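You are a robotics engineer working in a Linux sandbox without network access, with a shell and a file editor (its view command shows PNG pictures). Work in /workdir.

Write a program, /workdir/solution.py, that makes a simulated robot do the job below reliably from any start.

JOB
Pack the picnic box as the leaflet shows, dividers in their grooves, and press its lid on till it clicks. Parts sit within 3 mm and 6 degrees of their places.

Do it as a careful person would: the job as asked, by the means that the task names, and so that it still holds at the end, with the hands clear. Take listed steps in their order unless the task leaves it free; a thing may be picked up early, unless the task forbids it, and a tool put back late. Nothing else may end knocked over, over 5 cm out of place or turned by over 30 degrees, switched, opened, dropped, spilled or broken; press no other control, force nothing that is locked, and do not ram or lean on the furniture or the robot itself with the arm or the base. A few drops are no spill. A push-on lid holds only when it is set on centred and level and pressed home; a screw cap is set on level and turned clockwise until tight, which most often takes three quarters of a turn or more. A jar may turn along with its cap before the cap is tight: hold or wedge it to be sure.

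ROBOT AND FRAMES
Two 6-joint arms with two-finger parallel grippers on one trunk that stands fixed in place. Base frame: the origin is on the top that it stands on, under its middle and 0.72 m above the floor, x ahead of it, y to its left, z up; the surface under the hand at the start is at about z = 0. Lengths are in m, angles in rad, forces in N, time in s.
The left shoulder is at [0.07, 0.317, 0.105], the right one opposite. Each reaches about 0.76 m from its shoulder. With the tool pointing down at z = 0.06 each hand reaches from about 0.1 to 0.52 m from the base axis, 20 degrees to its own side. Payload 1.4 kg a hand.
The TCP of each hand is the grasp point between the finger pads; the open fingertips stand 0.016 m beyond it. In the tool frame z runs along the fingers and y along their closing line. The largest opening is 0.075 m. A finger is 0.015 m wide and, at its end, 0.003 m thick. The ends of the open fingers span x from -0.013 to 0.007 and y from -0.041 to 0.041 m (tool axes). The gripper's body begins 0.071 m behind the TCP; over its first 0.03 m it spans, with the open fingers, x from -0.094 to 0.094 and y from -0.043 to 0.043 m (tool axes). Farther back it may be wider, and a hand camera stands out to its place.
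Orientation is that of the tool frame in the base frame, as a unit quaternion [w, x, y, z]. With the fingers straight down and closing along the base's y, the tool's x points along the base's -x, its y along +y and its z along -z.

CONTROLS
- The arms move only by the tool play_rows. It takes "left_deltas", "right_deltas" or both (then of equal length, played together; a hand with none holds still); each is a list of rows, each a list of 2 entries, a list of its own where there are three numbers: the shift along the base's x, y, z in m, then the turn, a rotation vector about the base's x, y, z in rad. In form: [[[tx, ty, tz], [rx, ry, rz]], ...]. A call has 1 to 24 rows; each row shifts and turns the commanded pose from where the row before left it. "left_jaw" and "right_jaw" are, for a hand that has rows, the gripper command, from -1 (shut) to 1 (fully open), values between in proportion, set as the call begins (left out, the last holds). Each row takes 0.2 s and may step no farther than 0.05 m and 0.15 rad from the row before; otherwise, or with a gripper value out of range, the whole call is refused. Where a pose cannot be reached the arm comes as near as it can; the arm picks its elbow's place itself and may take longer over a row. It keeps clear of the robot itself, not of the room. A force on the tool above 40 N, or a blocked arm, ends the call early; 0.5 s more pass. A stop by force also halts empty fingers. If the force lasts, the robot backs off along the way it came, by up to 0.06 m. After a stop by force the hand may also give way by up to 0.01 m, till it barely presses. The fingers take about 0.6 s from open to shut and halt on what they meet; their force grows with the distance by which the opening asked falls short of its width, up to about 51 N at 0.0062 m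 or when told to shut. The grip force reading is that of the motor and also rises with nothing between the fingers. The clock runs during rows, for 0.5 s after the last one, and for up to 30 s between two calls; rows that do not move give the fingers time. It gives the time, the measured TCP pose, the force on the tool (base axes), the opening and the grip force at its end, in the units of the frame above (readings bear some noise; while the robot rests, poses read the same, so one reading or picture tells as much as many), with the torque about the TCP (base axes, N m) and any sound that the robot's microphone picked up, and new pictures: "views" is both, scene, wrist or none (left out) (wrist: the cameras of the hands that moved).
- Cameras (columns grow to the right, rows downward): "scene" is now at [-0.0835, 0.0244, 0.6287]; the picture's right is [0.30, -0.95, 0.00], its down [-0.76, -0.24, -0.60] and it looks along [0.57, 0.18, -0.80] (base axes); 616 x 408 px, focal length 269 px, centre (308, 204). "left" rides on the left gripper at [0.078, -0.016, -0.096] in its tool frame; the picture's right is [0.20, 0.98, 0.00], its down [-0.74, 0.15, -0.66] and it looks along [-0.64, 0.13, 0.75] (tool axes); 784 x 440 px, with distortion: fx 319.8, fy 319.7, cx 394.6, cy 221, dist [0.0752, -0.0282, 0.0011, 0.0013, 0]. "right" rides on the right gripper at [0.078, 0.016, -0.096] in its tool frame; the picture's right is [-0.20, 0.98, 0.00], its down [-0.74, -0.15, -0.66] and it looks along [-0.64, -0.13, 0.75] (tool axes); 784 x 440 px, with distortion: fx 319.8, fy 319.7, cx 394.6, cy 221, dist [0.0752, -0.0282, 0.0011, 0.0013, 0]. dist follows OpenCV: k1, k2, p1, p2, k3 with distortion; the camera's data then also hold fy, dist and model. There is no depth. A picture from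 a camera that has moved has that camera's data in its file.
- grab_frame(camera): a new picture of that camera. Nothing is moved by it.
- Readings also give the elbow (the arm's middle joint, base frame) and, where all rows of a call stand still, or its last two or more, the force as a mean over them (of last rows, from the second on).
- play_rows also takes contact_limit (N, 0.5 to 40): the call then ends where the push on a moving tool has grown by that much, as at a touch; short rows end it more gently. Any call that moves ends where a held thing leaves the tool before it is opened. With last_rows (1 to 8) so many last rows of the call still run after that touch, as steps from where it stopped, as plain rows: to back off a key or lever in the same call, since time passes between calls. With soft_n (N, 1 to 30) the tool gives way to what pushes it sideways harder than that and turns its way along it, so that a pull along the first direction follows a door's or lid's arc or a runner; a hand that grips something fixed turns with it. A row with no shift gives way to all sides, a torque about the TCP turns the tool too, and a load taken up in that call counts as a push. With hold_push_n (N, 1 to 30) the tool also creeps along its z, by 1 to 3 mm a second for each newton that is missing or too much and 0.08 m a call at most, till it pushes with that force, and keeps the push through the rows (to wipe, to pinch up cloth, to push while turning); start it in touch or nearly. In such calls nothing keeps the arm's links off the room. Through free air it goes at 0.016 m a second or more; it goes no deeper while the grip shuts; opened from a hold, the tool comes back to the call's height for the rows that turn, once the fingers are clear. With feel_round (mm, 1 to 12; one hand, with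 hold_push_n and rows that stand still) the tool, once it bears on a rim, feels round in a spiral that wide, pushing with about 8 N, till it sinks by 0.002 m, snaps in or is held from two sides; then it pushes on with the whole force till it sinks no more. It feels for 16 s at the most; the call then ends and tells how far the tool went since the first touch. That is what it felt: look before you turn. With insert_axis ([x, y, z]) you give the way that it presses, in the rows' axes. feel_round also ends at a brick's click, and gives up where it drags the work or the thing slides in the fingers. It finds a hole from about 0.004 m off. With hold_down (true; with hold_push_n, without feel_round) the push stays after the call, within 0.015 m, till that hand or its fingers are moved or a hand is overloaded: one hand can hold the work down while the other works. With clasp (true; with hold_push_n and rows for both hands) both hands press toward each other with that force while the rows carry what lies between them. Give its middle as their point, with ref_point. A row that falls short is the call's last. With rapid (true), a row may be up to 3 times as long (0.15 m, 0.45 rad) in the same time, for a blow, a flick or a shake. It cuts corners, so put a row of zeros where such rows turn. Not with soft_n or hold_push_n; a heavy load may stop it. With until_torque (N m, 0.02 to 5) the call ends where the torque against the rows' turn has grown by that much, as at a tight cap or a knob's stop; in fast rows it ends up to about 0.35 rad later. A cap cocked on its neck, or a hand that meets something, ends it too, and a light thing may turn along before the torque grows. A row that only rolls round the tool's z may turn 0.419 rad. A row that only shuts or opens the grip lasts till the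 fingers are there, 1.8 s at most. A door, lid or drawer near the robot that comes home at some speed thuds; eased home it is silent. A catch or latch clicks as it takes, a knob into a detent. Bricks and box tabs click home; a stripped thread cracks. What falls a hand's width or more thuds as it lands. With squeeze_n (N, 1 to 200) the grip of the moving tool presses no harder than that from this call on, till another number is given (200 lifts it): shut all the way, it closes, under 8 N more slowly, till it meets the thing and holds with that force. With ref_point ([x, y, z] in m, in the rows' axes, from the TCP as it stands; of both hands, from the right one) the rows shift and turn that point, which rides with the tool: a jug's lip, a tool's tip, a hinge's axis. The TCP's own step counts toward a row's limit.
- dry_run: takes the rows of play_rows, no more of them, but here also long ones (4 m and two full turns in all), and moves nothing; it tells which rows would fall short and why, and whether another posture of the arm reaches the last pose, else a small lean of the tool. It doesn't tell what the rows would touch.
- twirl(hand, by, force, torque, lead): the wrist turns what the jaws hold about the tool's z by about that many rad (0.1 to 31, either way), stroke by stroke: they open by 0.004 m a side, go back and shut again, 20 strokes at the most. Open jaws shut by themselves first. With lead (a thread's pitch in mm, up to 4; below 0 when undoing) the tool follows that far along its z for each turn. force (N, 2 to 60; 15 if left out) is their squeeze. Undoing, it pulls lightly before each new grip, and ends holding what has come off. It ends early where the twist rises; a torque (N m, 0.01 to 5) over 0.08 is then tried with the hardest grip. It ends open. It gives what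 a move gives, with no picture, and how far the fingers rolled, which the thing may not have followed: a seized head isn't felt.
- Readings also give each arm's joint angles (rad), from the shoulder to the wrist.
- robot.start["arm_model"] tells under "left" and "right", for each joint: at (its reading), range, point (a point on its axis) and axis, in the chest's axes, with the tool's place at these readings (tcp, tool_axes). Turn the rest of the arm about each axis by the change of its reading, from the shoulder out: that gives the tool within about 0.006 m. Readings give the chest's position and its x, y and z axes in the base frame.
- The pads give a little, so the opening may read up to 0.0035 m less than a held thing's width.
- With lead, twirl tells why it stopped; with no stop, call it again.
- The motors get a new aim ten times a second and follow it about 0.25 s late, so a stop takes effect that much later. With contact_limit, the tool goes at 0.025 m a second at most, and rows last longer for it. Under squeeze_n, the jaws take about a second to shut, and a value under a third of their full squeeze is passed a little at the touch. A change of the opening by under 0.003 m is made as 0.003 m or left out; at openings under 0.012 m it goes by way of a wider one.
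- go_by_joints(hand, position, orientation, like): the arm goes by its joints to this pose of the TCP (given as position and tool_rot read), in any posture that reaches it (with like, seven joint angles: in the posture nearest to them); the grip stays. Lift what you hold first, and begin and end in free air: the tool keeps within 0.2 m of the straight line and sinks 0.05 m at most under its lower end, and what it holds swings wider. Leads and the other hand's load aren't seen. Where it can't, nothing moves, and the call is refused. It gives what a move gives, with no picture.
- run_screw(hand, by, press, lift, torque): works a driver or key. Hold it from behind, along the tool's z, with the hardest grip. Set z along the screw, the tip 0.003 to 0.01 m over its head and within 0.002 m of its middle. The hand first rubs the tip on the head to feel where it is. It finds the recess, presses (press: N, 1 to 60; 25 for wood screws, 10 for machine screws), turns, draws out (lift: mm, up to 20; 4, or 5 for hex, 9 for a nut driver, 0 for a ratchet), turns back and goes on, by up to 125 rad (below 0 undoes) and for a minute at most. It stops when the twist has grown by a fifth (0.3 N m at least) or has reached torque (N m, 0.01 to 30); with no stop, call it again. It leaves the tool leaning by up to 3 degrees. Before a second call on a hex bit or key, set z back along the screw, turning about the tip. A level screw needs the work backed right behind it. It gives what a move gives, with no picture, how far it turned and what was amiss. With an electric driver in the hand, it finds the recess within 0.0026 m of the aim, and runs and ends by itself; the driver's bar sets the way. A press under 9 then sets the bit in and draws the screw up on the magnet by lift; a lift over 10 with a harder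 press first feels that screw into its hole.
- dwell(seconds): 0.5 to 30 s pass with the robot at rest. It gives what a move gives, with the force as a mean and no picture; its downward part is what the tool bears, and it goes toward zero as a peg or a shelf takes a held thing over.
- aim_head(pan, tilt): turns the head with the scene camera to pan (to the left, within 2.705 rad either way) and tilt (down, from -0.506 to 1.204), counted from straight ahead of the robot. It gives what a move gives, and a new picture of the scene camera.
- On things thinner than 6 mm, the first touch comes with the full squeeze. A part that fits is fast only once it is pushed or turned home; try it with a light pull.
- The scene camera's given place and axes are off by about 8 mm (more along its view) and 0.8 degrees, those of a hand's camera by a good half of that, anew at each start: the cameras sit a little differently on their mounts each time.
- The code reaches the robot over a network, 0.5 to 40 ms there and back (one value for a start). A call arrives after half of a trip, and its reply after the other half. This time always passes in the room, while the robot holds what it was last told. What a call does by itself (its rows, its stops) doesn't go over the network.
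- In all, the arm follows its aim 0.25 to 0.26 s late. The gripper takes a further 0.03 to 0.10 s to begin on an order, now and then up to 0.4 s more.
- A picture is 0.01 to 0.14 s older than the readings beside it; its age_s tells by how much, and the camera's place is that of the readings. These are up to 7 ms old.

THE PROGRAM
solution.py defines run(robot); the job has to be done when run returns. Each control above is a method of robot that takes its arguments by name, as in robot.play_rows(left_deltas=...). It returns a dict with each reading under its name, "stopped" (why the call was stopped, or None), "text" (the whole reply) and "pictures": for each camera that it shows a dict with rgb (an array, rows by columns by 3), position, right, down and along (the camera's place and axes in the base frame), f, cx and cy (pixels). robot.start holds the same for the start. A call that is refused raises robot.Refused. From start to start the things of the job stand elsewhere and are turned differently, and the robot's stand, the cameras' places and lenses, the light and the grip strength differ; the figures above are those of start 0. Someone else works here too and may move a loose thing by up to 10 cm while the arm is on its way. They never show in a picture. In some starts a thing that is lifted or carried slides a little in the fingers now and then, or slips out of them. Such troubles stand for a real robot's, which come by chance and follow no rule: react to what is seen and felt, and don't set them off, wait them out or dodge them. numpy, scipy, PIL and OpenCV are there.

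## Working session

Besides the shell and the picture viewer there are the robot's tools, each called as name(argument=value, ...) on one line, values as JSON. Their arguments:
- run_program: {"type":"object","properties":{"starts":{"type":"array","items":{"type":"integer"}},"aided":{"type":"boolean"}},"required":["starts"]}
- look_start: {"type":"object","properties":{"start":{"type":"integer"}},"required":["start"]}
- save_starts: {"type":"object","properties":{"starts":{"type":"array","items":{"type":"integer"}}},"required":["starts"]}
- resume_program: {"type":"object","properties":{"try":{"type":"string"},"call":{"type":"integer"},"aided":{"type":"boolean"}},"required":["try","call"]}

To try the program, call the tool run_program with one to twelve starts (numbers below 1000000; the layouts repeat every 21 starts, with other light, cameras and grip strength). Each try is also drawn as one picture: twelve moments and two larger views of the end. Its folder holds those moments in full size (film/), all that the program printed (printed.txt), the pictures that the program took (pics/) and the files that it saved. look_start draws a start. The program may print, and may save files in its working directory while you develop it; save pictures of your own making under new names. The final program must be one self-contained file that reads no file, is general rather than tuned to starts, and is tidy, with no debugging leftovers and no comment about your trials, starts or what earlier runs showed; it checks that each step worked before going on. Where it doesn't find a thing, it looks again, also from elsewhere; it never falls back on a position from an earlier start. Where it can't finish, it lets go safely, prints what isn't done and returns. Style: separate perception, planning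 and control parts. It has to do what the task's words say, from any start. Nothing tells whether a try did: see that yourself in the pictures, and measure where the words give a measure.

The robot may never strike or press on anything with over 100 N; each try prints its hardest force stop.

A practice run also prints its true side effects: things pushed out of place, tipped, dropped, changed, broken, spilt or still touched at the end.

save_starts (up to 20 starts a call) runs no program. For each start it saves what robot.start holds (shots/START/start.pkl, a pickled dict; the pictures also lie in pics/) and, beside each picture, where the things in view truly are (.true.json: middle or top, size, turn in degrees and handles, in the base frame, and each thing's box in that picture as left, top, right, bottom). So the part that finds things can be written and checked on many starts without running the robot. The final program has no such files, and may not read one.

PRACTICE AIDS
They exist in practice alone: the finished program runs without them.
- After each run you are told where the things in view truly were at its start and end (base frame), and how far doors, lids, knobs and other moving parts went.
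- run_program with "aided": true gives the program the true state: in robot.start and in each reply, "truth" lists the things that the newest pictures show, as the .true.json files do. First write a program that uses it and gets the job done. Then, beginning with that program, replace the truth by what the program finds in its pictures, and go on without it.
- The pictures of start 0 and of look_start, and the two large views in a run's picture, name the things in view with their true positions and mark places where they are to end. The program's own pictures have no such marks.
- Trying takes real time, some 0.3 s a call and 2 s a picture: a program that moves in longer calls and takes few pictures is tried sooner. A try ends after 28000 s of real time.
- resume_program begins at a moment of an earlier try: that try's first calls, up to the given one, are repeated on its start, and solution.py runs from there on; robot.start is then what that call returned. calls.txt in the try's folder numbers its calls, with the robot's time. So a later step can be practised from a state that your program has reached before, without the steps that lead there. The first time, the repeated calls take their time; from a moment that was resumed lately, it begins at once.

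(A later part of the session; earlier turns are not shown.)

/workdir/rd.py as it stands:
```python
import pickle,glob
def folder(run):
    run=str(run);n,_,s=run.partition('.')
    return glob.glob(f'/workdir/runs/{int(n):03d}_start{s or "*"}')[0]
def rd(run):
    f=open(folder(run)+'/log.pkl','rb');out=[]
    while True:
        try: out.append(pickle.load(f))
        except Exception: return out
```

```bash
cd /workdir; cat src/e_plan.py
```

```text
# ======================================================================================
# Planning
# ======================================================================================

IMPOSSIBLE = 1e3


def _gripper_cloud():
    """Points on a shut gripper, and the side that each moves to as it opens."""
    points = []
    for z in (15.8, 14, 12, 10, 8, 5.5, 3, 0, -4, -8, -13, -19, -26, -35, -47, -55):
        back, front, inner, outer = (np.interp(z, FINGER[:, 0], column) for column in FINGER.T[1:])
        across = np.linspace(back, front, 4 if z > -10 else 5)
        points += [(x, side * outer, z, side) for side in (-1, 1) for x in across]
        points += [(x, side * inner, z, side) for side in (-1, 1) for x in (back, front)]
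    points += [(x, y, z, 0) for x in (-94, -45, 10) for y in (-62, -25, 25, 62) for z in (-58, -95)]
    points += [(x, y, z, 0) for x, z in ((35, -125), (68, -96), (86, -89), (102, -108), (-80, -166)) for y in (-27, 0, 27)]
    points = np.array(points, float)
    return points[:, :3] * MM, points[:, 3:] * (0, 1, 0)


GRIPPER, GRIPPER_SIDES = _gripper_cloud()
PADS = (abs(GRIPPER[:, 1]) < 1 * MM) & (GRIPPER[:, 2] > -15 * MM)


def gripper_points(width):
    return GRIPPER + GRIPPER_SIDES * np.reshape(width, np.shape(width) + (1, 1)) / 2


def load_points(hand):
    """Points on a gripper and on what it holds, in the tool's frame."""
    held = [carry(hand.held.local, hand.held.kind.points)] if hand.held else []
    return np.vstack([gripper_points(hand.width), *held])


def clearance(points, obstacles, enough, floor=True):
    """For each set of points, the distance to the table or the nearest (solid, pose)."""
    flat = points.reshape(-1, 3)
    room = np.minimum(flat[:, 2], enough) if floor else np.full(len(flat), enough)
    low, high = flat.min(0), flat.max(0)
    for solid, pose in obstacles:
        centre = pose[:3, :3] @ solid.centre + pose[:3, 3]
        extent = abs(pose[:3, :3]) @ (solid.high - solid.low) / 2 + enough
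        if (centre + extent > low).all() and (centre - extent < high).all():
            near = np.flatnonzero(flat[:, 2] < centre[2] + extent[2])
            near = near[(abs(flat[near, :2] - centre[:2]) < extent[:2]).all(1)]
            room[near] = np.minimum(room[near], solid.distance(carry(inverse(pose), flat[near])))
    return room.reshape(points.shape[:-1]).min(-1)


@dataclass(eq=False)
class Grip:
    """A way of holding a part: the tool's pose in the part's frame, up to the part's symmetry."""
    tool: np.ndarray
    width: float
    span: float     # the width as the open fingers pass it
    cost: float
    final: bool     # whether the part may go into the box held like this


def spins(kind):
    return turn(2, np.arange(0, 360, 10 if kind.is_round else 180) * DEG)


def grips(kind):
    """Steep grips for the box, flat ones for a long reach, and ones from the side for a toppled thing."""
    if kind in DIVIDERS:
        ways = itertools.product((0, 10, 20), (-42 if kind is LONG_DIVIDER else 0,), kind.bites, (0,), (0,))
    elif kind is LID:
        ways = [*itertools.product((-15, 0, 10, 20, 30, 40), (0,), kind.bites, (0, 90), (0,)),
                *itertools.product((47, 54, 59, 63), (0, -15), kind.bites, (0, -15, 15), (0,)),
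                *itertools.product((47, 54, 59, 63), (0,), kind.bites, (90, 78, 102), (0,))]
    else:
        sides = (0,) if kind.is_round else (0, 90)
        ways = [*itertools.product((-44, -36, -15, 0, 10, 20, 30, 40), (0,), kind.bites, sides, (0,)),
                *itertools.product((47, 53, 57, 62, 68), (0, -5, -9)[:3 * kind.is_round or 1], kind.bites[-2:], sides, (0,)),
                *itertools.product((47, 54), (0,), kind.bites[:1], (0,), (0, -14, 14)),
                *itertools.product((-90, -70, 70, 90), (0,), kind.bites[:len(kind.topples)], (0,), (0,))]
    found = []
    for pitch, offset, bite, side, roll in ways:
        tool = (shift(offset * MM, 0, bite * MM) @ turn(2, side * DEG) @ turn(0, roll * DEG) @ turn(1, -pitch * DEG)
                @ DOWN @ shift(*-BITE))
        skew = abs((side + 45) % 90 - 45)
        width = 2 * kind.solids[0].high[0 if side > 45 else 1]
        cost = 0.15 * kind.bites.index(bite) + 0.3 * (side > 45) + 0.1 * (abs(roll) + skew) + abs(offset) * 0.15 * kind.small
        final = not side and not roll and -20 < pitch <= (40 if kind.small else 20)
        found.append(Grip(tool, width, width + 0.6 * MM * skew, cost, final))
    return found


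@dataclass
class Move:
    """One pick and set-down: the hand, its pose in the part's frame, and the part's next resting pose."""
    hand: Hand
    tool: np.ndarray
    width: float
    opening: float
    spot: np.ndarray = None     # None for the part's place in the box


class Planner:
    """Chooses hands, grips, stops on the way and routes."""

    def __init__(self, scene):
        self.scene = scene
        self.hands = list(scene.hands.values())
        self.barred = []    # (hand, tool pose) that the robot would not reach

    def place(self, thing):
        """Where the leaflet puts a thing, in the base frame."""
        if thing.kind is LID:
            return self.scene.box.pose @ shift(z=20 * MM)
        kind, u, v, angle = PLAN[self.scene.parts.index(thing)]
        level = FLOOR + CUP_FLOOR * (kind in (PINK_CAKE, GREEN_CAKE))
        return self.scene.box.pose @ shift(u * MM, v * MM, level) @ turn(2, angle * DEG)

    def delivery(self, thing):
        """Where a thing is let go, just above its place."""
        return shift(z=0.5 * MM) @ self.place(thing)

    def misfit(self, thing):
        """How far a thing is from its place, as a share of what is allowed."""
        if thing.lost or thing.parent is not self.scene.box:
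            return np.inf
        kind, off = thing.kind, inverse(self.place(thing)) @ thing.pose
        cosine = off[2, 2] if kind.is_round else (abs(np.diag(off)[:3]).sum() - 1) / 2
        shares = [norm(carry(off, kind.middle[None])[0] - kind.middle) / (3 * MM), np.arccos(min(cosine, 1)) / (6 * DEG)]
        if not kind.small:
            shares.append(abs(carry(off, kind.points)[:, 2] - kind.points[:, 2]).max() / (3.5 * MM))
        return max(shares)

    def error(self, thing):  #DEV
        off = inverse(self.place(thing)) @ thing.pose  #DEV
        off = off @ turn(2, -heading(off) if thing.kind.is_round else np.pi * (off[0, 0] < 0))  #DEV
        return np.r_[(carry(off, thing.kind.middle[None])[0] - thing.kind.middle) / MM, rotvec(off[:3, :3]) / DEG]  #DEV
  #DEV
    def next_part(self, leeway):
        """The first part in the leaflet's order that is not in its place; of like parts, the nearest goes first."""
        parts = self.scene.parts
        first = next((thing for thing in parts if self.misfit(thing) > leeway(thing)), None)
        if first is None or first.parent:
            return first
        nearest = min((thing for thing in parts if thing.kind is first.kind and not thing.parent),
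                      key=lambda t: np.inf if t.lost else min(norm(t.middle - hand.linkage.base) for hand in self.hands))
        i, j = parts.index(first), parts.index(nearest)
        parts[i], parts[j] = nearest, first
        return nearest

    def cruise(self):
        """A height above everything on the table but the leaflet."""
        lid = self.scene.lid
        return (90 if lid.parent is self.scene.box else 68) * MM

    def obstacles(self, *but):
        poses = [(t, t.pose) for t in self.scene.things if t.known and t not in but and not isinstance(t.parent, Hand)]
        fixed = [(TRUNK, np.eye(4))] + [(FOOT, shift(*hand.linkage.base)) for hand in self.hands]
        return [(solid, pose) for thing, pose in poses for solid in thing.solids] + fixed

    def _slack(self, hand, poses):
        """How far a hand's joints keep from their limits at true poses; none where the robot has declined to go."""
        slack = hand.linkage.slack(hand.reading_for(poses, rounds=1))
        for barred in (pose for owner, pose in self.barred if owner is hand):
            slack[(norm(poses[..., :3, 3] - barred[:3, 3]) < 0.02) & ((poses * barred)[..., :3, :3].sum((-1, -2)) > 2.99)] = 0
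        return slack

    def _rate(self, thing, pose, tools, widths, gap, tolerance=-0.2 * MM):
        """Cost per hand of each tool pose (part's frame) on a thing at a pose, and the room it leaves."""
        poses = pose @ tools
        slack = np.array([np.minimum(self._slack(hand, poses), self._slack(hand, raised(hand, poses, 0.045)) + 0.03)
                          for hand in self.hands])
        room = np.full(slack.shape[1:], -1.0)
        usable = slack.max(0) > 0.04
        if usable.any():
            own = [(solid, pose) for solid in thing.solids[1:] if thing.kind is LID]
            widths = np.broadcast_to(widths, usable.shape)[usable]
            shut = gripper_points(np.maximum(widths - 5 * MM, 0.75 * widths))[:, PADS]
            points = carry(poses[usable], np.hstack([gripper_points(widths + 2 * gap), shut]))
            room[usable] = clearance(points, self.obstacles(thing) + own, 10 * MM)
        elbow = np.array([hand.linkage.joints(poses)[..., 2] for hand in self.hands])
        cost = (np.exp(-(slack.clip(0) - 0.04) / 0.12) + 1.5 * np.exp(-(elbow.clip(0.5) - 0.5) / 0.25)
                + 2 * np.exp(-room.clip(-2 * MM) / (1.5 * MM)) + 3 * (1 + poses[..., 2, 2]))
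        return np.where((slack > 0.04) & (room > -tolerance), cost, IMPOSSIBLE), room

    def choose(self, thing, prefer=None):
        """The best next move for a thing, straight into the box or by way of a free spot; None if there is none."""
        kind, options = thing.kind, grips(thing.kind)
        tools = spins(kind) @ np.array([grip.tool for grip in options])[:, None]
        spans = np.array([[grip.span] for grip in options])
        own = np.array([grip.cost for grip in options])
        final = np.array([grip.final for grip in options])

        def rate(pose):
            return self._rate(thing, pose, tools, spans, 3.5 * MM)[0].min(-1)

        put = np.full((2, len(options)), IMPOSSIBLE)
        put[:, final] = self._rate(thing, self.delivery(thing), tools[final], spans[final], 1.5 * MM)[0].min(-1)
        pick, room = self._rate(thing, thing.pose, tools, spans, 3.5 * MM)
        if prefer:
            kept = inverse(thing.pose) @ prefer[1]
            pick += 0.5 * (3 - (tools[..., :3, :3] * kept[:3, :3]).sum((-1, -2))).clip(max=0.6)
            pick[1 - self.hands.index(prefer[0])] += 1
        take = pick.min(-1) + own
        plans = [(take + put, None)]
        if kind not in DIVIDERS and 2.8 < plans[0][0].min() and take.min() < IMPOSSIBLE:
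            for standing, leaning, lying in self._stops(thing):
                upright = rate(standing)
                onward = (upright + own + put).min() + 1
                plans.append((take + upright + onward, standing))
                if min(total.min() for total, _ in plans) >= IMPOSSIBLE:
                    plans += [(take + rate(pose) + onward + 1, pose) for pose in leaning]
                    for pose in lying:
                        there = rate(pose)
                        plans.append((take + there + (there + own + upright).min() + onward + 3, pose))
        total, spot = min(plans, key=lambda plan: plan[0].min())
        if total.min() >= IMPOSSIBLE:
            return None
        hand, index = np.unravel_index(total.argmin(), total.shape)
        grip, spin = options[index], pick[hand, index].argmin()
        gap = 3.5 * MM + np.clip(room[index, spin] - 3 * MM, 0, 4.5 * MM)
        move = Move(self.hands[hand], tools[index, spin], grip.width, min(grip.span + 2 * gap, OPEN), spot)
        move.cost = total.min(), room[index, spin]  #DEV
        return move

    def _stops(self, thing):
        """Poses at free spots: each an upright one, ones that keep the thing's lean, and ones that leave it lying."""
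        kind, lean = thing.kind, np.arccos(min(abs(thing.pose[2, 2]), 1))
        for spot in self._free_spots(thing):
            turned = [resting(kind, turn(2, yaw) @ thing.pose, spot[:3, 3]) for yaw in np.arange(12) * 30 * DEG]
            for k in range(1 if kind.is_round else 6):
                leaning = turned if k == 0 and 3 * DEG < lean < 35 * DEG else []
                yield spot @ turn(2, k * 30 * DEG), leaning, turned if k == 0 and lean >= 35 * DEG else []

    def refuge(self, hand, width):
        """A free spot at which the held thing can be set down as it is held; None if there is none."""
        stops = list(self._stops(hand.held))
        poses = [stop[0] for stop in stops] + [pose for stop in stops for pose in stop[1] + stop[2]]
        return next((pose for pose in poses if self.set_down(hand, pose, width)), None)

    def vacant(self, thing, pose):
        return clearance(carry(pose, thing.kind.points), self.obstacles(thing, self.scene.mat), 5 * MM, floor=False) > 2 * MM

    def _free_spots(self, thing):
        """Bare, level places to set a thing down: one handy for each arm, and one that both reach."""
        grid = np.stack(np.meshgrid(np.arange(-0.4, 0.4, 0.015), np.arange(-0.27, 0.13, 0.015), [0.0]), -1)
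        points = carry(self.scene.mat.pose, grid.reshape(-1, 3))
        inside = self.scene.on_mat(points)
        size = thing.kind.radius if thing.kind.small else norm(thing.kind.half)
        room = clearance(points[:, None] + (0, 0, 0.017), self.obstacles(thing, self.scene.mat), 0.2, floor=False) - size
        level = (abs(inside) > size + 5 * MM) if thing.kind.small else inside > 0.07
        reach = np.array([norm(points - hand.linkage.base) for hand in self.hands])
        crowding = 2 * np.exp(-room / 0.025) + IMPOSSIBLE * ~(level & (room > 8 * MM)) + 0.3 * (inside < 0)
        awkward = ((reach - 0.33) / 0.13) ** 2
        points[:, 2] = MAT.height * (inside > 0)
        costs = [crowding + extra for extra in (*awkward, awkward.mean(0))]
        picks = dict.fromkeys(cost.argmin() for cost in costs if cost.min() < 4)
        return [shift(*points[i]) @ turn(2, heading(self.scene.mat.pose)) for i in picks]

    def set_down(self, hand, pose, width):
        """The spin of the held thing at a pose that suits the hand best, and the room it leaves; None if none does."""
        thing, options = hand.held, spins(hand.held.kind)
        cost, room = self._rate(thing, pose, options @ inverse(thing.local), width, 1.5 * MM, tolerance=1.5 * MM)
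        best = cost[self.hands.index(hand)].argmin()
        return (options[best], room[best]) if cost[self.hands.index(hand), best] < IMPOSSIBLE else None

    def viewpoint(self, point, across, distance):
        """A hand, and its pose for a look at a point from a distance; the view crosses a direction, if one is given."""
        tilts, swings, further = (grid.ravel() for grid in np.meshgrid(
            np.arange(0, 67, 11) * DEG, np.arange(-100, 101, 20) * DEG, (0, 0.04, 0.1, 0.2)))
        views = []
        for hand in self.hands:
            x, y, _ = point - hand.linkage.base
            poses = shift(*point) @ turn(2, np.arctan2(y, x)) @ turn(1, -tilts) @ turn(2, swings) @ DOWN
            poses[:, :3, 3] += (0.2 * poses[:, :3, 0] - poses[:, :3, 2]) * (distance + 16 * MM + further)[:, None]
            poses[:, 2, 3] += (self.cruise() - carry(poses, load_points(hand))[..., 2].min(1)).clip(0)
            room = clearance(carry(poses, gripper_points(OPEN)), self.obstacles(), 12 * MM)
            slack = self._slack(hand, poses)
            costs = (np.hypot(x, y) + 0.17 * tilts + 0.05 * abs(swings) + 5 * further + 50 * (12 * MM - room)
                     + (poses[:, :3, 0] @ across) ** 2 + 0.2 * np.exp(-slack.clip(0) / 0.15) + IMPOSSIBLE * (slack < 0.06))
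            views.append((costs.min(), hand, poses[costs.argmin()]))
        return min(views, key=lambda view: view[0])[1:]

    def beats(self):
        """Points from which, one after another, the mat and the table round it can be searched."""
        if not self.scene.mat.known:
            return []
        steps = np.linspace(-0.36, 0.36, 5)
        points = [(u, 0.06, 0.02) for u in steps] + [(u, -0.14, 0.02) for u in steps[::-1]]
        return carry(self.scene.mat.pose, np.array(points))

    def parking(self, hand):
        """A pose out of the way, close to the arm's foot."""
        outward = np.sign(hand.linkage.base[1]) * 15 * DEG
        return shift(*hand.linkage.base) @ turn(2, outward) @ shift(0.2, 0, 0.15) @ DOWN

    def crowds(self, idle, busy, point):
        """Whether an idle hand stands near the line on which the other arm reaches for a point."""
        line = np.linspace(busy.linkage.base, point, 12)
        here = idle.pose[:3, 3]
        return norm((line - here)[:, :2]).min() < 0.3 and norm(here - self.parking(idle)[:3, 3]) > 0.04

    def route(self, hand, start, goal):
        """Readings along a free way between two readings, clear of the table's things and the leaflet."""
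        linkage, obstacles = hand.linkage, self.obstacles()
        cloud = load_points(hand)
        first, last = linkage.joints(start), linkage.joints(goal)
        share = np.linspace(0, 1, 41)
        straight = linkage.tool(first + (last - first) * share[:, None])
        true = hand.pose @ inverse(hand.reading)
        lowest = carry(true @ straight, cloud)[..., 2].min(1)
        bulge = np.sin(share * np.pi).clip(0) ** 0.7
        sag = (np.minimum(np.interp(share, (0, 1), lowest[[0, -1]]), self.cruise()) - lowest).clip(0)
        detours = np.array(list(itertools.product(*[(0, -0.05, 0.05, -0.12, 0.12)] * 2, (0, 0.02, 0.05))))
        best = None
        for detour in detours[norm(detours).argsort(kind="stable")]:
            way = straight.copy()
            way[:, :3, 3] += np.outer(sag, (0, 0, 1)) + np.outer(bulge, detour)
            room = clearance(carry(true @ way, cloud), obstacles, 15 * MM)
            merit = room.min() - min(room[0], room[-1]) - (linkage.slack(way[1:-1]).min() < 0.005)
            if best is None or merit > best[0]:
                best = merit, way
            if merit > -1 * MM:
                break
        return best[1]


def raised(hand, poses, height):
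    """Tool poses lifted by a height, and drawn in as far as a stretched arm needs for that."""
    out = poses.copy()
    outward = (poses[..., :3, 3] - hand.linkage.base) * (1, 1, 0)
    out[..., 2, 3] += height
    out[..., :3, 3] -= outward / norm(outward)[..., None] * (height * 0.3 * (norm(outward) > 0.55))[..., None]
    return out
```

```bash
cd /workdir; cat src/c_image.py; sed -n 320,336p src/d_scene.py; cat rec.py; cat sol_rec.py
```

```text
# ======================================================================================
# Perception: pictures and outlines
# ======================================================================================

class Picture:
    """A white-balanced picture with its lens."""

    def __init__(self, data, gain):
        self.raw = data["rgb"]
        self.rgb = self.raw.astype("f4") * gain.astype("f4")
        self.focal = np.array([data["f"], data.get("fy", data["f"])])
        self.centre = np.array([data["cx"], data["cy"]])
        self.dist = np.array(data.get("dist", np.zeros(5)), float)
        self.size = np.array(self.raw.shape[1::-1])
        smooth = cv2.GaussianBlur(self.rgb, (3, 3), 0.6) / 255
        hue, saturation, value = cv2.split(cv2.cvtColor(smooth, cv2.COLOR_RGB2HSV))
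        hue[hue > 300] -= 360
        saturation[hue > 140] *= -1
        self.hsv = hue, saturation, value
        self.field = 1.15 * (self.rays(np.array([(0, 0), self.size]))[:, :2] ** 2).sum(1).max()
        self._paints = {}

    def paint(self, name):
        """How well each pixel matches the paint, from 0 to 1."""
        if name not in self._paints:
            match = np.ones(self.raw.shape[:2], "f4")
            for channel, bounds in zip(self.hsv, PAINTS[name]):
                if bounds:
                    a, b, c, d = bounds
                    match *= np.minimum((channel - a) / (b - a), (d - channel) / (d - c)).clip(0, 1)
            self._paints[name] = match
        return self._paints[name]

    def pixels(self, points):
        """Pixels of points given in the camera's frame."""
        xy = points[..., :2] / points[..., 2:].clip(1e-4)
        x, y = xy[..., 0], xy[..., 1]
        k1, k2, p1, p2, k3 = self.dist
        r2 = np.minimum(x * x + y * y, self.field)
        tangential = np.stack([2 * p1 * x * y + p2 * (r2 + 2 * x * x), p1 * (r2 + 2 * y * y) + 2 * p2 * x * y], -1)
        radial = 1 + r2 * (k1 + r2 * (k2 + r2 * k3))
        return (xy * radial[..., None] + tangential * (r2 < self.field)[..., None]) * self.focal + self.centre

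    def rays(self, pixels):
        flat = ((pixels - self.centre) / self.focal).reshape(-1, 1, 2).astype(float)
        xy = cv2.undistortPoints(flat, np.eye(3), self.dist).reshape(-1, 2)
        return np.c_[xy, np.ones(len(xy))]

    def shows(self, pixels, border=4):
        return ((pixels > border) & (pixels < self.size - 1 - border)).all(-1)


def probe(image, pixels):
    pixels = pixels.astype("f4")
    return cv2.remap(image, pixels[..., 0], pixels[..., 1], cv2.INTER_LINEAR, borderMode=cv2.BORDER_REPLICATE)


def silhouette(picture, solid, pose, spacing, near=0.02):
    """Points on a piece's outline (camera frame) and their outward normals in the picture."""
    sight = solid.edges.mean(1) + pose[:3, 3] @ pose[:3, :3]
    gloss = solid.gloss * (norm(pose[:3, 3]) < 0.35)
    seen = (solid.sides @ sight[:, :, None])[..., 0] < -gloss * norm(sight)[:, None] * abs(solid.sides[..., 1])
    ends = carry(pose, solid.edges[seen[:, 0] != seen[:, 1]])
    flipped = seen[seen[:, 0] != seen[:, 1], 1]
    ends[flipped] = ends[flipped, ::-1]
    ends = ends[ends[..., 2].max(1) > near]
    if not len(ends):
        return np.zeros((0, 3)), np.zeros((0, 2))
    way = ends[:, ::-1] - ends
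    ends = ends + way * ((near - ends[..., 2:]).clip(0) / way[..., 2:].clip(1e-9))
    flat = ends[..., :2] / ends[..., 2:]
    length = norm(flat[:, 1] - flat[:, 0]) * picture.focal[0]
    spacing = np.clip(length.sum() / 40, 1, spacing)
    order = np.argsort(np.arctan2(*(flat.mean(1) - flat.mean((0, 1))).T))
    marks = np.r_[0, np.cumsum(np.maximum(length[order] / spacing, 4 * (gloss > 0)))]
    along = np.arange(0.5, marks[-1])
    i = np.searchsorted(marks, along, "right") - 1
    a, b = ends[order[i], 0], ends[order[i], 1]
    t = ((along - marks[i]) / (marks[i + 1] - marks[i]))[:, None]
    t = t / b[:, 2:] / ((1 - t) / a[:, 2:] + t / b[:, 2:])
    points = a + (b - a) * t
    pixels = picture.pixels(points)
    tangent = picture.pixels(points + (b - a) * 1e-3) - pixels
    normals = tangent[:, ::-1] * (-1, 1) / norm(tangent)[:, None].clip(1e-12)
    keep = picture.shows(pixels)
    return points[keep], normals[keep]


def contour(picture, solid, pose, spacing):
    """A piece's outline with its normals and shades; a wall seen from outside shows the lit inner edge of its rim."""
    def facing(points):
        local = carry(inverse(pose), points)
        excess = abs(local[:, :2]) - (solid.high[:2] - solid.high[:2].min())
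        out = np.sign(local[:, :2]) * (excess / solid.high[:2].min()).clip(0) ** (1 if solid.layers[0, 3] > 0.01 else 9)
        return -((out / norm(out)[:, None]) @ pose[:3, :2].T * points).sum(1) / norm(points), local[:, 2]

    points, normals = silhouette(picture, solid, pose, spacing)
    if not solid.wall or norm(pose[:3, 3]) > 0.35:
        return points, normals, np.full(len(points), SHADES.get(solid.paint, 0))
    sine, height = facing(points)
    keep = (height > 3 * MM) | (sine > 0.45)
    rim, inward = silhouette(picture, solid.mouth, pose, spacing)
    sharp = facing(rim)[0] > 0
    return (np.vstack([points[keep], rim[sharp]]), np.vstack([normals[keep], -inward[sharp]]),
            np.repeat([SHADES.get(solid.paint, 0), 1], [keep.sum(), sharp.sum()]))


def hidden(points, others, margin):
    """Which points (camera frame) lie behind one of the (solid, pose) pairs."""
    covered = np.zeros(len(points), bool)
    if not others or not len(points):
        return covered
    poses = np.array([pose for _, pose in others])
    centres = carry(poses, np.array([solid.centre for solid, _ in others])[:, None])
    share = ((centres * points).sum(-1) / (points * points).sum(1)).clip(0, 1)
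    near = norm(points * share[..., None] - centres) < np.array([[solid.radius + margin] for solid, _ in others])
    for i in np.flatnonzero(near.any(1)):
        back = inverse(poses[i])
        covered[near[i]] |= others[i][0].blocks(back[:3, 3], carry(back, points[near[i]]), margin)
    return covered


class Outline:
    """The visible outline of a thing in a picture, as points fixed to the thing."""

    def __init__(self, picture, solids, pose, others, spacing=4.0):
        self.picture = picture
        found = []
        for solid in (s for s in solids if s.paint in PAINTS):
            points, normals, shades = contour(picture, solid, pose, spacing)
            beside = points + np.c_[normals, np.zeros(len(points))] * points[:, 2:] * 2 / picture.focal[0]
            mates = [(s, pose) for s in solids if s is not solid and s.paint != "clear"]
            alike = [(s, p) for s, p in mates if s.paint in (solid.paint, "plain")]
            alike += [(s, p) for s, p in others if solid.paint == "dark" and s.paint in ("grey", "plain")]
            keep = ~hidden(points, mates, -0.3 * MM) & ~hidden(beside * 3, alike, 0.0)
            keep &= ~hidden(points * (1 - 4 * MM / norm(points))[:, None], others, 0.8 * MM)
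            if solid.capped:
                keep &= carry(inverse(pose), points)[:, 2] < solid.high[2] - 1.5 * MM
            found.append((points[keep], normals[keep], shades[keep, None], np.full(keep.sum(), solid.paint)))
        points, self.normals, self.shades, self.paints = (np.concatenate(c) for c in zip(*found))
        self.points = carry(inverse(pose), points)
        self.pixels = picture.pixels(points)

    def __len__(self):
        return len(self.points)

    def paint_at(self, pixels):
        """The match of each point's own paint at pixels shaped (points, any, 2)."""
        match = np.zeros(pixels.shape[:2], "f4")
        for name in set(self.paints):
            rows = self.paints == name
            match[rows] = probe(self.picture.paint(name), pixels[rows])
        return match

    def contrast(self, offsets, gap):
        """How well the outline parts its paint from the rest when moved by each offset."""
        pixels, across = self.pixels[:, None] + offsets, self.normals[:, None] * gap
        return (self.paint_at(pixels - across) - self.paint_at(pixels + across)).mean(0)

    def slopes(self, pose):
        """How far each point moves outward, in pixels, per twist of the thing."""
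        moves = np.concatenate([np.broadcast_to(np.eye(3)[:, None], (3, len(self), 3)),
                                np.cross(np.eye(3)[:, None], self.points)])
        moved = self.picture.pixels(carry(pose, self.points + 1e-5 * moves))
        return ((moved - self.picture.pixels(carry(pose, self.points))) * self.normals).sum(-1).T / 1e-5

    def edges(self, reach):
        """The likeliest edge within reach pixels of each point: its pixel and its strength."""
        limit = np.ceil(reach.max()) + 2
        steps = np.arange(-limit, limit + 0.1, 0.5)
        lines = self.pixels[:, None] + self.normals[:, None] * steps[:, None]
        sideways = self.normals[:, None, ::-1] * (1, -1)
        colour = sum(probe(self.picture.rgb, lines + sideways * k) for k in (-1, 0, 1)) / 3
        match = self.paint_at(lines)
        change = colour[:, 2:] - colour[:, :-2]
        jump = norm(change)
        middle, steps = jump[:, 3:-3], steps[4:-4]
        peak = (middle >= jump[:, 2:-4]) & (middle > jump[:, 4:-2]) & self.picture.shows(lines[:, 4:-4], 2)
        light = np.log(colour.sum(-1) + 30)
        shade = (self.shades * (light[:, 2:-6] - light[:, 6:-2]) - 0.03).clip(0, 0.35)
        paint = np.maximum(match[:, :-8], match[:, 2:-6]) * (1 - np.where(self.shades, 1, 0.75) * match[:, 8:])
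        unpainted = 0.18 * (reach[:, None] < 5)
        strength = peak * np.maximum(np.maximum(paint, shade), unpainted) * (middle / 14).clip(0, 1)
        best = (strength * (1 - 0.7 * (steps / reach[:, None]) ** 2).clip(0)).argmax(1)
        rows, window = np.arange(len(self)), np.arange(-3, 4)
        near = change[rows[:, None], best[:, None] + 3 + window]
        weight = (near * near[:, 3:4]).sum(-1)
        weight = (weight - 0.4 * weight[:, 3:4]).clip(0) + 1e-9
        offset = steps[best] + 0.5 * (weight * window).sum(1) / weight.sum(1)
        return self.pixels + self.normals * offset[:, None], strength[rows, best] * (abs(steps[best]) < reach)


@dataclass
class Match:
    """A thing's pose in the camera's frame, and what the edges alone say of its twist."""
    pose: np.ndarray
    information: np.ndarray
    pull: np.ndarray
    support: float      # share of the outline that lies on an edge
    contrast: float     # share of it that parts the thing's paint from the rest
    count: int


def slide_onto(picture, solids, pose, others, reach):
    """Move a pose across the picture to where its outline fits best; gives (pose, contrast)."""
    outline = Outline(picture, solids, pose, others, spacing=8.0)
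    if len(outline) < 8:
        return pose, 0.0
    offset = np.zeros(2)
    for pitch in (max(reach / 8, 1.0), max(reach / 24, 0.5)):
        span = np.arange(-reach, reach + 0.01, pitch)
        offsets = np.stack(np.meshgrid(span, span), -1).reshape(-1, 2)
        scores = outline.contrast(offset + offsets, max(1.2, 0.7 * pitch))
        best = np.argmax(scores * (1 - 0.1 * (norm(offsets) / reach) ** 2))
        offset, reach = offset + offsets[best], pitch
    middle = carry(pose, outline.points).mean(0)
    ray = picture.rays(picture.pixels(middle) + offset)[0]
    return shift(*(ray * norm(middle) / norm(ray) - middle)) @ pose, scores[best]


def fit(picture, solids, expected, covariance, others, start=None, rounds=6):
    """Fit an outline to the edges in a picture, given a Gaussian belief about its pose."""
    pose = expected if start is None else start
    prior = np.zeros((7, 7))
    prior[:6, :6], prior[6, 6] = np.linalg.inv(covariance + 1e-12 * np.eye(6)), 1 / 0.25 ** 2
    widest, swell, match = 60.0 if start is None else 10.0, 0.0, None
    for _ in range(rounds):
        outline = Outline(picture, solids, pose, others)
        if len(outline) < 8:
            return None
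        slopes = outline.slopes(pose)
        reach = (3 * np.sqrt(((slopes @ covariance) * slopes).sum(1)) + 1.5).clip(2.5, widest)
        edges, strength = outline.edges(reach)
        slopes = np.c_[slopes, np.ones(len(outline))]
        for scale in np.geomspace(reach.mean() / 2, max(reach.mean() / 8, 0.35), 5):
            miss = ((edges - picture.pixels(carry(pose, outline.points))) * outline.normals).sum(1) - swell
            weight = strength / (1 + (miss / scale) ** 2 / 2) ** 2 / (0.3 + scale) ** 2
            information, pull = slopes.T @ (slopes * weight[:, None]), slopes.T @ (weight * miss)
            away = np.r_[twist_of(inverse(expected) @ pose), swell]
            step = np.linalg.solve(information + prior, pull - prior @ away)
            pose, swell = pose @ twisted(step[:6]), swell + step[6]
        pull += information @ away
        share = information[:6, 6] / (information[6, 6] + prior[6, 6])
        match = Match(pose, information[:6, :6] - np.outer(share, information[6, :6]), pull[:6] - share * pull[6],
                      np.mean((abs(miss) < 1.0) & (strength > 0.1)), outline.contrast(np.zeros((1, 2)), 1.5)[0],
                      len(outline))
        match.dbg = outline, edges, strength, miss, swell  #DEV
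        if reach.max() <= 2.5 and abs(slopes @ step).max() < 0.15:
            break
        widest = max(2.5, min(widest, reach.max()) / 2.2)
    return match


            if size >= least:
                pixels = np.argwhere(labels[y:y + rows, x:x + width] == label)[::size // 1500 + 1, ::-1] + (x, y)
                points = self._on_level(pixels, height)
                depth = carry(inverse(self.camera.pose), points)[:, 2].mean()
                yield points, size * (depth / self.picture.focal[0]) ** 2

    def _balance(self, name):
        """Set the camera's white balance from the bare mat; tells whether it changed."""
        grid = np.stack(np.meshgrid(np.arange(-0.38, 0.39, 0.01), np.arange(-0.13, 0.14, 0.01), [0.006]), -1)
        points = carry(inverse(self.camera.pose) @ self.mat.pose, grid.reshape(-1, 3))
        points = points[self.picture.shows(self.picture.pixels(points))]
        points = points[~hidden(points, self._others(self.mat), 8 * MM)]
        pixels = self.picture.pixels(points)[None]
        bare = probe(self.picture.paint("mat"), pixels)[0] > 0.2 if len(points) else np.zeros(0, bool)
        if bare.sum() < 120:
            return False
        gain = MAT_COLOUR / np.median(probe(self.picture.raw, pixels)[0][bare], axis=0)
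"""dev recorder: logs calls, snapshots the scene before each observe, checkpoints the packer."""
import pickle,io,os,time,sys,numpy as np
import main as M,cv2
cv2.setNumThreads(1)
np.set_printoptions(linewidth=200,suppress=True,precision=1)
SHARED={n:v for n,v in vars(M).items() if isinstance(v,(M.Kind,M.Solid))}
for n,v in list(SHARED.items()):
    if isinstance(v,M.Kind):
        SHARED[n+'.solids']=v.solids
IDS={id(v):n for n,v in SHARED.items()}
class P(pickle.Pickler):
    def persistent_id(s,o):
        if id(o) in IDS: return IDS[id(o)]
        if isinstance(o,Rec): return 'robot'
        if isinstance(o,(M.Picture,M.Match)): return 'none'
class U(pickle.Unpickler):
    robot=None
    def persistent_load(s,k): return s.robot if k=='robot' else None if k=='none' else SHARED[k]
def save(o,f):
    with open(f,'wb') as h: P(h,4).dump(o)
def load(f,robot=None):
    u=U(open(f,'rb'));u.robot=robot;o=u.load()
    sc=o[0] if isinstance(o,tuple) else o.scene
    for h in sc.hands.values(): h.solids=M.finger_solids(h.width)
    for t in sc.things:
        t.solids=t.kind.solids
        if isinstance(t.parent,M.Hand) and t.kind.small: t.squash(min(1,(t.parent.width+.0016)/(2*t.kind.solids[0].high[1])))
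    return o
EVENTS=('take','leave','jostle','lose','refute')
class Rec:
    def __init__(s,robot,n=0):
        s.r=robot;s.start=robot.start;s.Refused=robot.Refused;s.n=n;s.clock=0;s.depth=0;os.makedirs('snap',exist_ok=True);s.f=open('log.pkl','wb');s.truth=robot.start.get('truth');s.keep('start',{},robot.start)
    def keep(s,name,kw,r):
        q={k:v for k,v in r.items() if k!='pictures'};pickle.dump((s.n,name,kw,q),s.f);s.f.flush();s.clock=r.get('clock',s.clock);s.truth=r.get('truth',s.truth)
    def __getattr__(s,name):
        def call(**kw):
            r=getattr(s.r,name)(**kw);s.n+=1;s.keep(name,kw,r);return r
        return call
def install(rec):
    out=open('dev.txt','w');t0=time.time()
    def log(*a): print(f'{rec.n:4d} {rec.clock:6.1f} {time.time()-t0:5.0f}',*a,file=out,flush=True)
    M.log=log
    obs=M.Scene.observe
    def observe(sc,name,data):
        save((sc,name,data,rec.truth),f'snap/{rec.n:04d}{name[0]}.pkl');t=time.process_time();obs(sc,name,data)
        log('  look',name,f'{time.process_time()-t:.1f}s',' | '.join(f'{k[:16]} {m.support:.2f}/{m.count}' if m else k for k,m in sc.fits if m or k=='WIDE'))
    M.Scene.observe=observe
    for nm in EVENTS:
        def wrap(nm,f):
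            def g(sc,*a):
                rec.depth+=1
                if rec.depth==1: pickle.dump((rec.n,'event',nm,[('T',sc.things.index(x)) if isinstance(x,M.Thing) else ('H',x.name) if isinstance(x,M.Hand) else ('V',x) for x in a]),rec.f)
                try: return f(sc,*a)
                finally: rec.depth-=1
            return g
        if hasattr(M.Scene,nm): setattr(M.Scene,nm,wrap(nm,getattr(M.Scene,nm)))
    def checkpoint(pk,thing):
        log('=== ',thing.kind.name);save(pk,f'snap/cp{rec.n:04d}.pkl')
    M.checkpoint=checkpoint
    return log
def run(robot,resume=None):
    rec=Rec(robot,int(resume[-8:-4]) if resume else 0);log=install(rec)
    try:
        if resume:
            pk=load(resume,rec);pk.finish()
        else: M.run(rec)
    finally: log('end')
import sys; sys.path.insert(0,'/workdir')
import rec
def run(robot): rec.run(robot)
```

```bash
cd /workdir; cat pk.py; cat replay.py; python3 lg.py 15.5 | tail -40 | cut -c1-220
```

```text
"""pk.py run.start [first last]: packed things whose estimate is off by more than 1.5 mm or 3 deg (as recorded)"""
import sys,glob,rec
from replay import *
a=[int(x) for x in sys.argv[2:]]+[0,9999][len(sys.argv)-2:];last={}
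for f in sorted(glob.glob(folder(sys.argv[1])+'/snap/0*.pkl')):
    n=int(f[-9:-5])
    if not a[0]<=n<=a[1]: continue
    sc,nm,data,truth=rec.load(f);pl=Planner(sc);o=''
    for i,t in enumerate(sc.parts):
        if t.parent is sc.box:
            m=pl.misfit(t);k=sc.things.index(t)
            if abs(min(m,9)-last.get(k,.4))>.3:
                q=inbox(sc,t,truth);last[k]=min(m,9);o+=f' {short(t.kind.name)}{i} {m:.2f} {fmt(pl.error(t))}'+(f' err{fmt(q[0]-q[1])}' if q else '')
    if o: print(n,o)
"""replay.py run [first last] : rerun the perception over a run's log, from the checkpoint before first"""
import sys,glob,time,pickle,rec
import main as M
from main import *
from rd import rd,folder
NAME={'roll':'seaweed rice roll','blue cup':'fluted cup','red cup':'fluted cup','pink cake':'rice cake','green cake':'rice cake','omelette':'omelette slice','bottle':'sauce bottle','lid':'snap lid','box':'picnic box'}
def replay(run,last=9999,first=0):
    d=folder(run);L=rd(run);sc=None
    cp=max([int(f[-8:-4]) for f in glob.glob(d+'/snap/cp*.pkl') if int(f[-8:-4])<=first],default=0)
    def look(n):
        for f in glob.glob(f'{d}/snap/{n:04d}?.pkl'):
            yield rec.load(f)
    if cp: sc=rec.load(f'{d}/snap/cp{cp:04d}.pkl').scene
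    for n,name,kw,r in L:
        if n>last: return
        if cp and n<=cp: continue
        if name=='event':
            getattr(sc,kw)(*[sc.things[v] if k=='T' else sc.hands[v] if k=='H' else v for k,v in r]);continue
        if name=='start':
            s=int(d.split('start')[-1]);old,nm,data,tr=next(look(0));st=dict(r);st['pictures']={}
            for h in HANDS:
                P=old.hands[h].reading@old.hands[h].camera.base;st['pictures'][h]=dict(right=P[:3,0],down=P[:3,1],along=P[:3,2],position=P[:3,3])
            sc=Scene(st)
        elif name!='grab_frame': sc.read(r)
        for old,nm,data,truth in look(n):
            sc.focus=None if old.focus is None else sc.things[old.things.index(old.focus)]
            sc.parts[:]=[sc.things[old.things.index(t)] for t in old.parts]
            t=time.time();sc.observe(nm,data);sc.dt=time.time()-t;yield n,nm,sc,truth
def short(k): return k if k=='WIDE' else ''.join(w[0] for w in k.split()[:2]).upper()+'*'*('found' in k) if ' ' in k.split(' found')[0] else k.split()[0][:3]+'*'*('found' in k)
def inbox(sc,t,truth):
    """estimated and true middle in the box frame, mm"""
    b=[x for x in truth or [] if x['name']=='picnic box']
    if not b or not t.known: return None
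    B=shift(*b[0]['centre'][:2],.006)@turn(2,b[0]['yaw']*DEG);e=carry(inverse(sc.box.pose),t.middle[None])[0]
    c=[(carry(inverse(B),np.array([x['centre']]))[0],x) for x in truth if x['name']==NAME.get(t.kind.name,t.kind.name)]
    if not c: return None
    p,x=min(c,key=lambda q:norm(q[0]-e));return e*1e3,p*1e3,x
def fmt(v): return '('+' '.join('%.1f'%x for x in v)+')'
if __name__=='__main__':
    a=[int(x) for x in sys.argv[2:]]+[0,9999][len(sys.argv)-2:]
    for n,nm,sc,truth in replay(sys.argv[1],a[1],a[0]):
        if n>=a[0]:
            t=sc.focus;q=t and t is not sc.box and inbox(sc,t,truth)
            ex=f" {'H' if isinstance(t.parent,Hand) else 'B' if t.parent else 'T'} err{fmt(q[0]-q[1])} true{fmt(q[1])} t{np.arccos(min(1,abs(t.pose[2,2])))/DEG:.0f}/{q[2]['tilt']}" if q else ''
            print(n,nm[0]+ex,' '.join(f'{short(k)}{m.support*100:.0f}' if m else k for k,m in sc.fits if (m or k=='WIDE') and k!='mat'),flush=True)
## 5 | 0 box | 6 LD r0° !it has not found its grooves | 31 LD =0.35 | 54 SD r10° =0.24 | 85 roll l18° =0.43 | 107 roll l1°> =aside | 122 roll r30° =0.45 | 146 SD | 148 roll r1° =0.19 | 168 roll r0° =0.46 | 189 BC r9° =0.
```

```bash
cd /workdir; python3 pk.py 15.5 | cut -c1-260 | head -50; python3 lg.py 15.5 | cut -c200-900
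```

```text
146  rol3 0.07 (-0.0 0.2 0.0 0.3 0.1 -0.0) err(0.3 2.3 0.0)
148  SD1 inf (0.2 0.3 0.1 -0.2 -0.2 -0.0) err(0.1 1.0 0.1) rol3 0.45 (1.0 -0.9 0.2 1.4 0.2 -0.0) err(1.3 1.2 0.2)
150  SD1 0.14 (0.2 0.3 0.1 -0.2 -0.3 0.0)
168  rol4 0.86 (1.8 1.8 0.0 0.2 0.1 -0.0) err(2.1 3.7 0.0)
171  rol3 0.79 (-0.1 -2.2 0.8 1.0 -0.1 -0.0) err(0.1 -0.1 0.8) rol4 0.19 (-0.3 -0.5 0.0 0.8 -0.2 -0.0) err(0.0 1.3 0.0)
201  rol2 0.72 (-0.7 -1.9 0.8 0.7 0.5 0.0) err(-0.4 -0.5 0.8)
210  rol4 0.63 (-1.2 -1.2 0.8 0.7 -0.1 -0.0) err(-0.9 0.6 0.8)
228  rol5 0.72 (-1.9 -0.5 0.9 0.7 -0.5 0.0) err(-0.6 0.0 0.9)
260  BC6 1.33 (1.4 2.9 2.3 0.5 -0.7 0.0) err(1.9 0.8 2.8)
268  BC6 0.97 (0.5 1.8 2.2 -0.1 0.1 0.0) err(0.9 -0.3 2.7)
281  BC6 0.13 (0.4 0.1 -0.0 -0.1 0.3 -0.0) err(0.8 -1.0 0.5) PC8 1.24 (-2.9 -2.2 0.8 1.8 0.1 -0.0) err(-0.4 -0.3 1.3)
283  BC6 1.02 (0.7 0.1 3.0 -0.1 -0.3 0.0) err(1.1 -1.1 3.5)
287  BC6 0.72 (-0.2 0.3 2.1 0.0 0.4 0.0) err(0.3 -0.8 2.6)
292  rol3 28.29 (-43.8 -72.5 5.6 -35.0 -113.0 -110.4) err(-1.5 -71.1 5.6)
296  BC6 1.55 (-1.3 -2.0 4.0 -0.6 0.4 -0.0) err(-0.9 -3.1 4.5)
298  BC6 1.11 (-1.1 -1.1 2.9 -0.3 0.6 -0.0) err(-0.7 -2.2 3.4)
302  SD1 2.62 (-4.1 4.7 4.8 -2.3 -4.1 2.8) err(-4.3 -3.3 4.8) rol2 1.40 (-0.4 -2.8 3.1 0.8 0.3 -0.0) err(-0.1 -1.4 3.1) BC6 1.60 (-0.3 -0.9 4.7 -1.4 2.2 -0.0) err(0.1 -2.0 5.2)
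306  SD1 3.22 (-4.2 5.9 6.4 -1.6 -3.3 2.4) err(-5.5 -3.4 6.4) rol2 1.07 (-0.3 -2.3 2.3 0.8 0.5 0.0) err(-0.1 -0.9 2.3) BC6 1.27 (-0.2 -0.5 3.8 -1.4 2.2 -0.0) err(0.2 -1.6 4.3)
308  SD1 2.28 (-3.4 4.5 3.9 -3.1 -5.5 3.5) err(-4.1 -2.6 3.9)
310  PC8 0.69 (-1.5 -1.4 -0.4 0.8 -0.3 -0.0) err(1.0 0.5 0.1)
312  rol2 0.77 (-0.2 -2.0 1.1 0.3 0.1 -0.0) err(0.0 -0.6 1.1)
318  rol4 1.17 (-0.2 -2.3 2.7 0.6 -0.4 0.0) err(0.0 -1.4 2.7)
320  rol4 0.73 (-0.2 -1.5 1.6 0.6 -0.3 -0.0) err(0.1 -0.6 1.6) BC6 0.42 (0.5 0.1 1.2 -1.3 1.6 -0.0) err(0.9 -1.0 1.7)
323  SD1 inf (-3.4 4.4 3.8 -3.1 -5.5 3.5) err(-4.0 -2.6 3.8) rol2 0.34 (-0.7 -0.8 -0.0 0.4 0.4 0.0) err(-0.4 1.6 -0.0)
325  SD1 2.15 (-3.2 4.3 3.3 -3.3 -5.8 3.7) err(-3.8 -2.5 3.3)
329  SD1 inf (-3.6 -3.5 4.0 8.2 -4.1 -1.5) err(3.9 -2.8 4.0)
331  SD1 2.02 (2.2 2.5 -5.1 4.6 -1.0 -0.1) err(-2.0 2.9 -5.1)
333  SD1 0.48 (0.2 1.2 -0.8 -0.2 -0.5 0.2) err(-0.7 1.0 -0.8)
353  SD1 inf (-0.3 0.5 0.6 -0.5 -0.2 0.2) err(-0.1 0.5 0.6) rol2 0.65 (0.1 -1.7 1.0 1.4 0.3 -0.0) err(0.4 0.7 1.0)
355  SD1 0.27 (-0.3 0.5 0.6 -0.4 -0.2 0.3) err(-0.1 0.5 0.6)
359  SD1 inf (-0.3 0.5 0.6 -0.4 -0.3 0.2) err(-0.1 0.4 0.6) rol5 1.10 (-0.6 -2.1 2.5 0.9 -0.4 0.0) err(0.7 -1.5 2.5)
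361  SD1 0.29 (-0.4 0.5 0.6 -0.4 -0.3 0.2) err(-0.1 0.4 0.6)
377  PC8 1.05 (-1.9 -2.3 1.0 1.2 -0.0 -0.0) err(0.6 -0.5 1.5)
390  SD1 inf (-0.4 0.6 0.8 -0.3 -0.3 0.2) err(-0.2 0.3 0.8)
392  SD1 0.36 (-0.5 0.6 0.8 -0.3 -0.3 0.2) err(-0.2 0.3 0.8)
413  SD1 inf (-0.5 0.6 0.9 -0.3 -0.3 0.2) err(-0.2 0.3 0.9)
416  SD1 0.39 (-0.5 0.6 0.9 -0.4 -0.3 0.1) err(-0.1 0.3 0.9) rol5 0.78 (-1.5 -0.9 1.6 1.0 -0.0 0.0) err(-0.2 -0.3 1.6)
418  rol2 0.97 (-0.2 -2.3 1.8 1.7 0.6 0.0) err(0.1 0.1 1.8) rol3 2.49 (5.0 -3.6 4.2 1.2 0.5 -0.0) err(0.3 -1.4 4.2)
422  rol3 1.90 (4.3 -2.6 2.7 0.4 -0.2 0.0) err(-0.4 -0.4 2.7)
445  rol2 0.13 (0.4 -0.1 -0.0 0.2 0.2 0.0) err(0.6 1.2 -0.0)
0.46 | 189 BC r9° =0.46 | 208 roll | 212 RC r10° =0.38 | 239 PC r3° =0.54 | 260 BC r10° =1.02[0.7 0.1 3. -0.1 -0.3 0.] | 281 roll !no grip reaches it++ | 298 roll r21° =0.35 | 323 SD !no grip reaches it | 323 SD r25° !the SD is not where it was | 327 SD !no grip reaches it | 329 SD | 331 roll !no grip reaches it+ | 351 SD | 353 roll !no grip reaches it | 357 SD | 359 roll !no grip reaches it | 388 SD | 390 roll l40°> !the roll is not where it was | 413 roll !no grip reaches it | 416 roll r21° =0.12 | 445 roll !no grip reaches it
```

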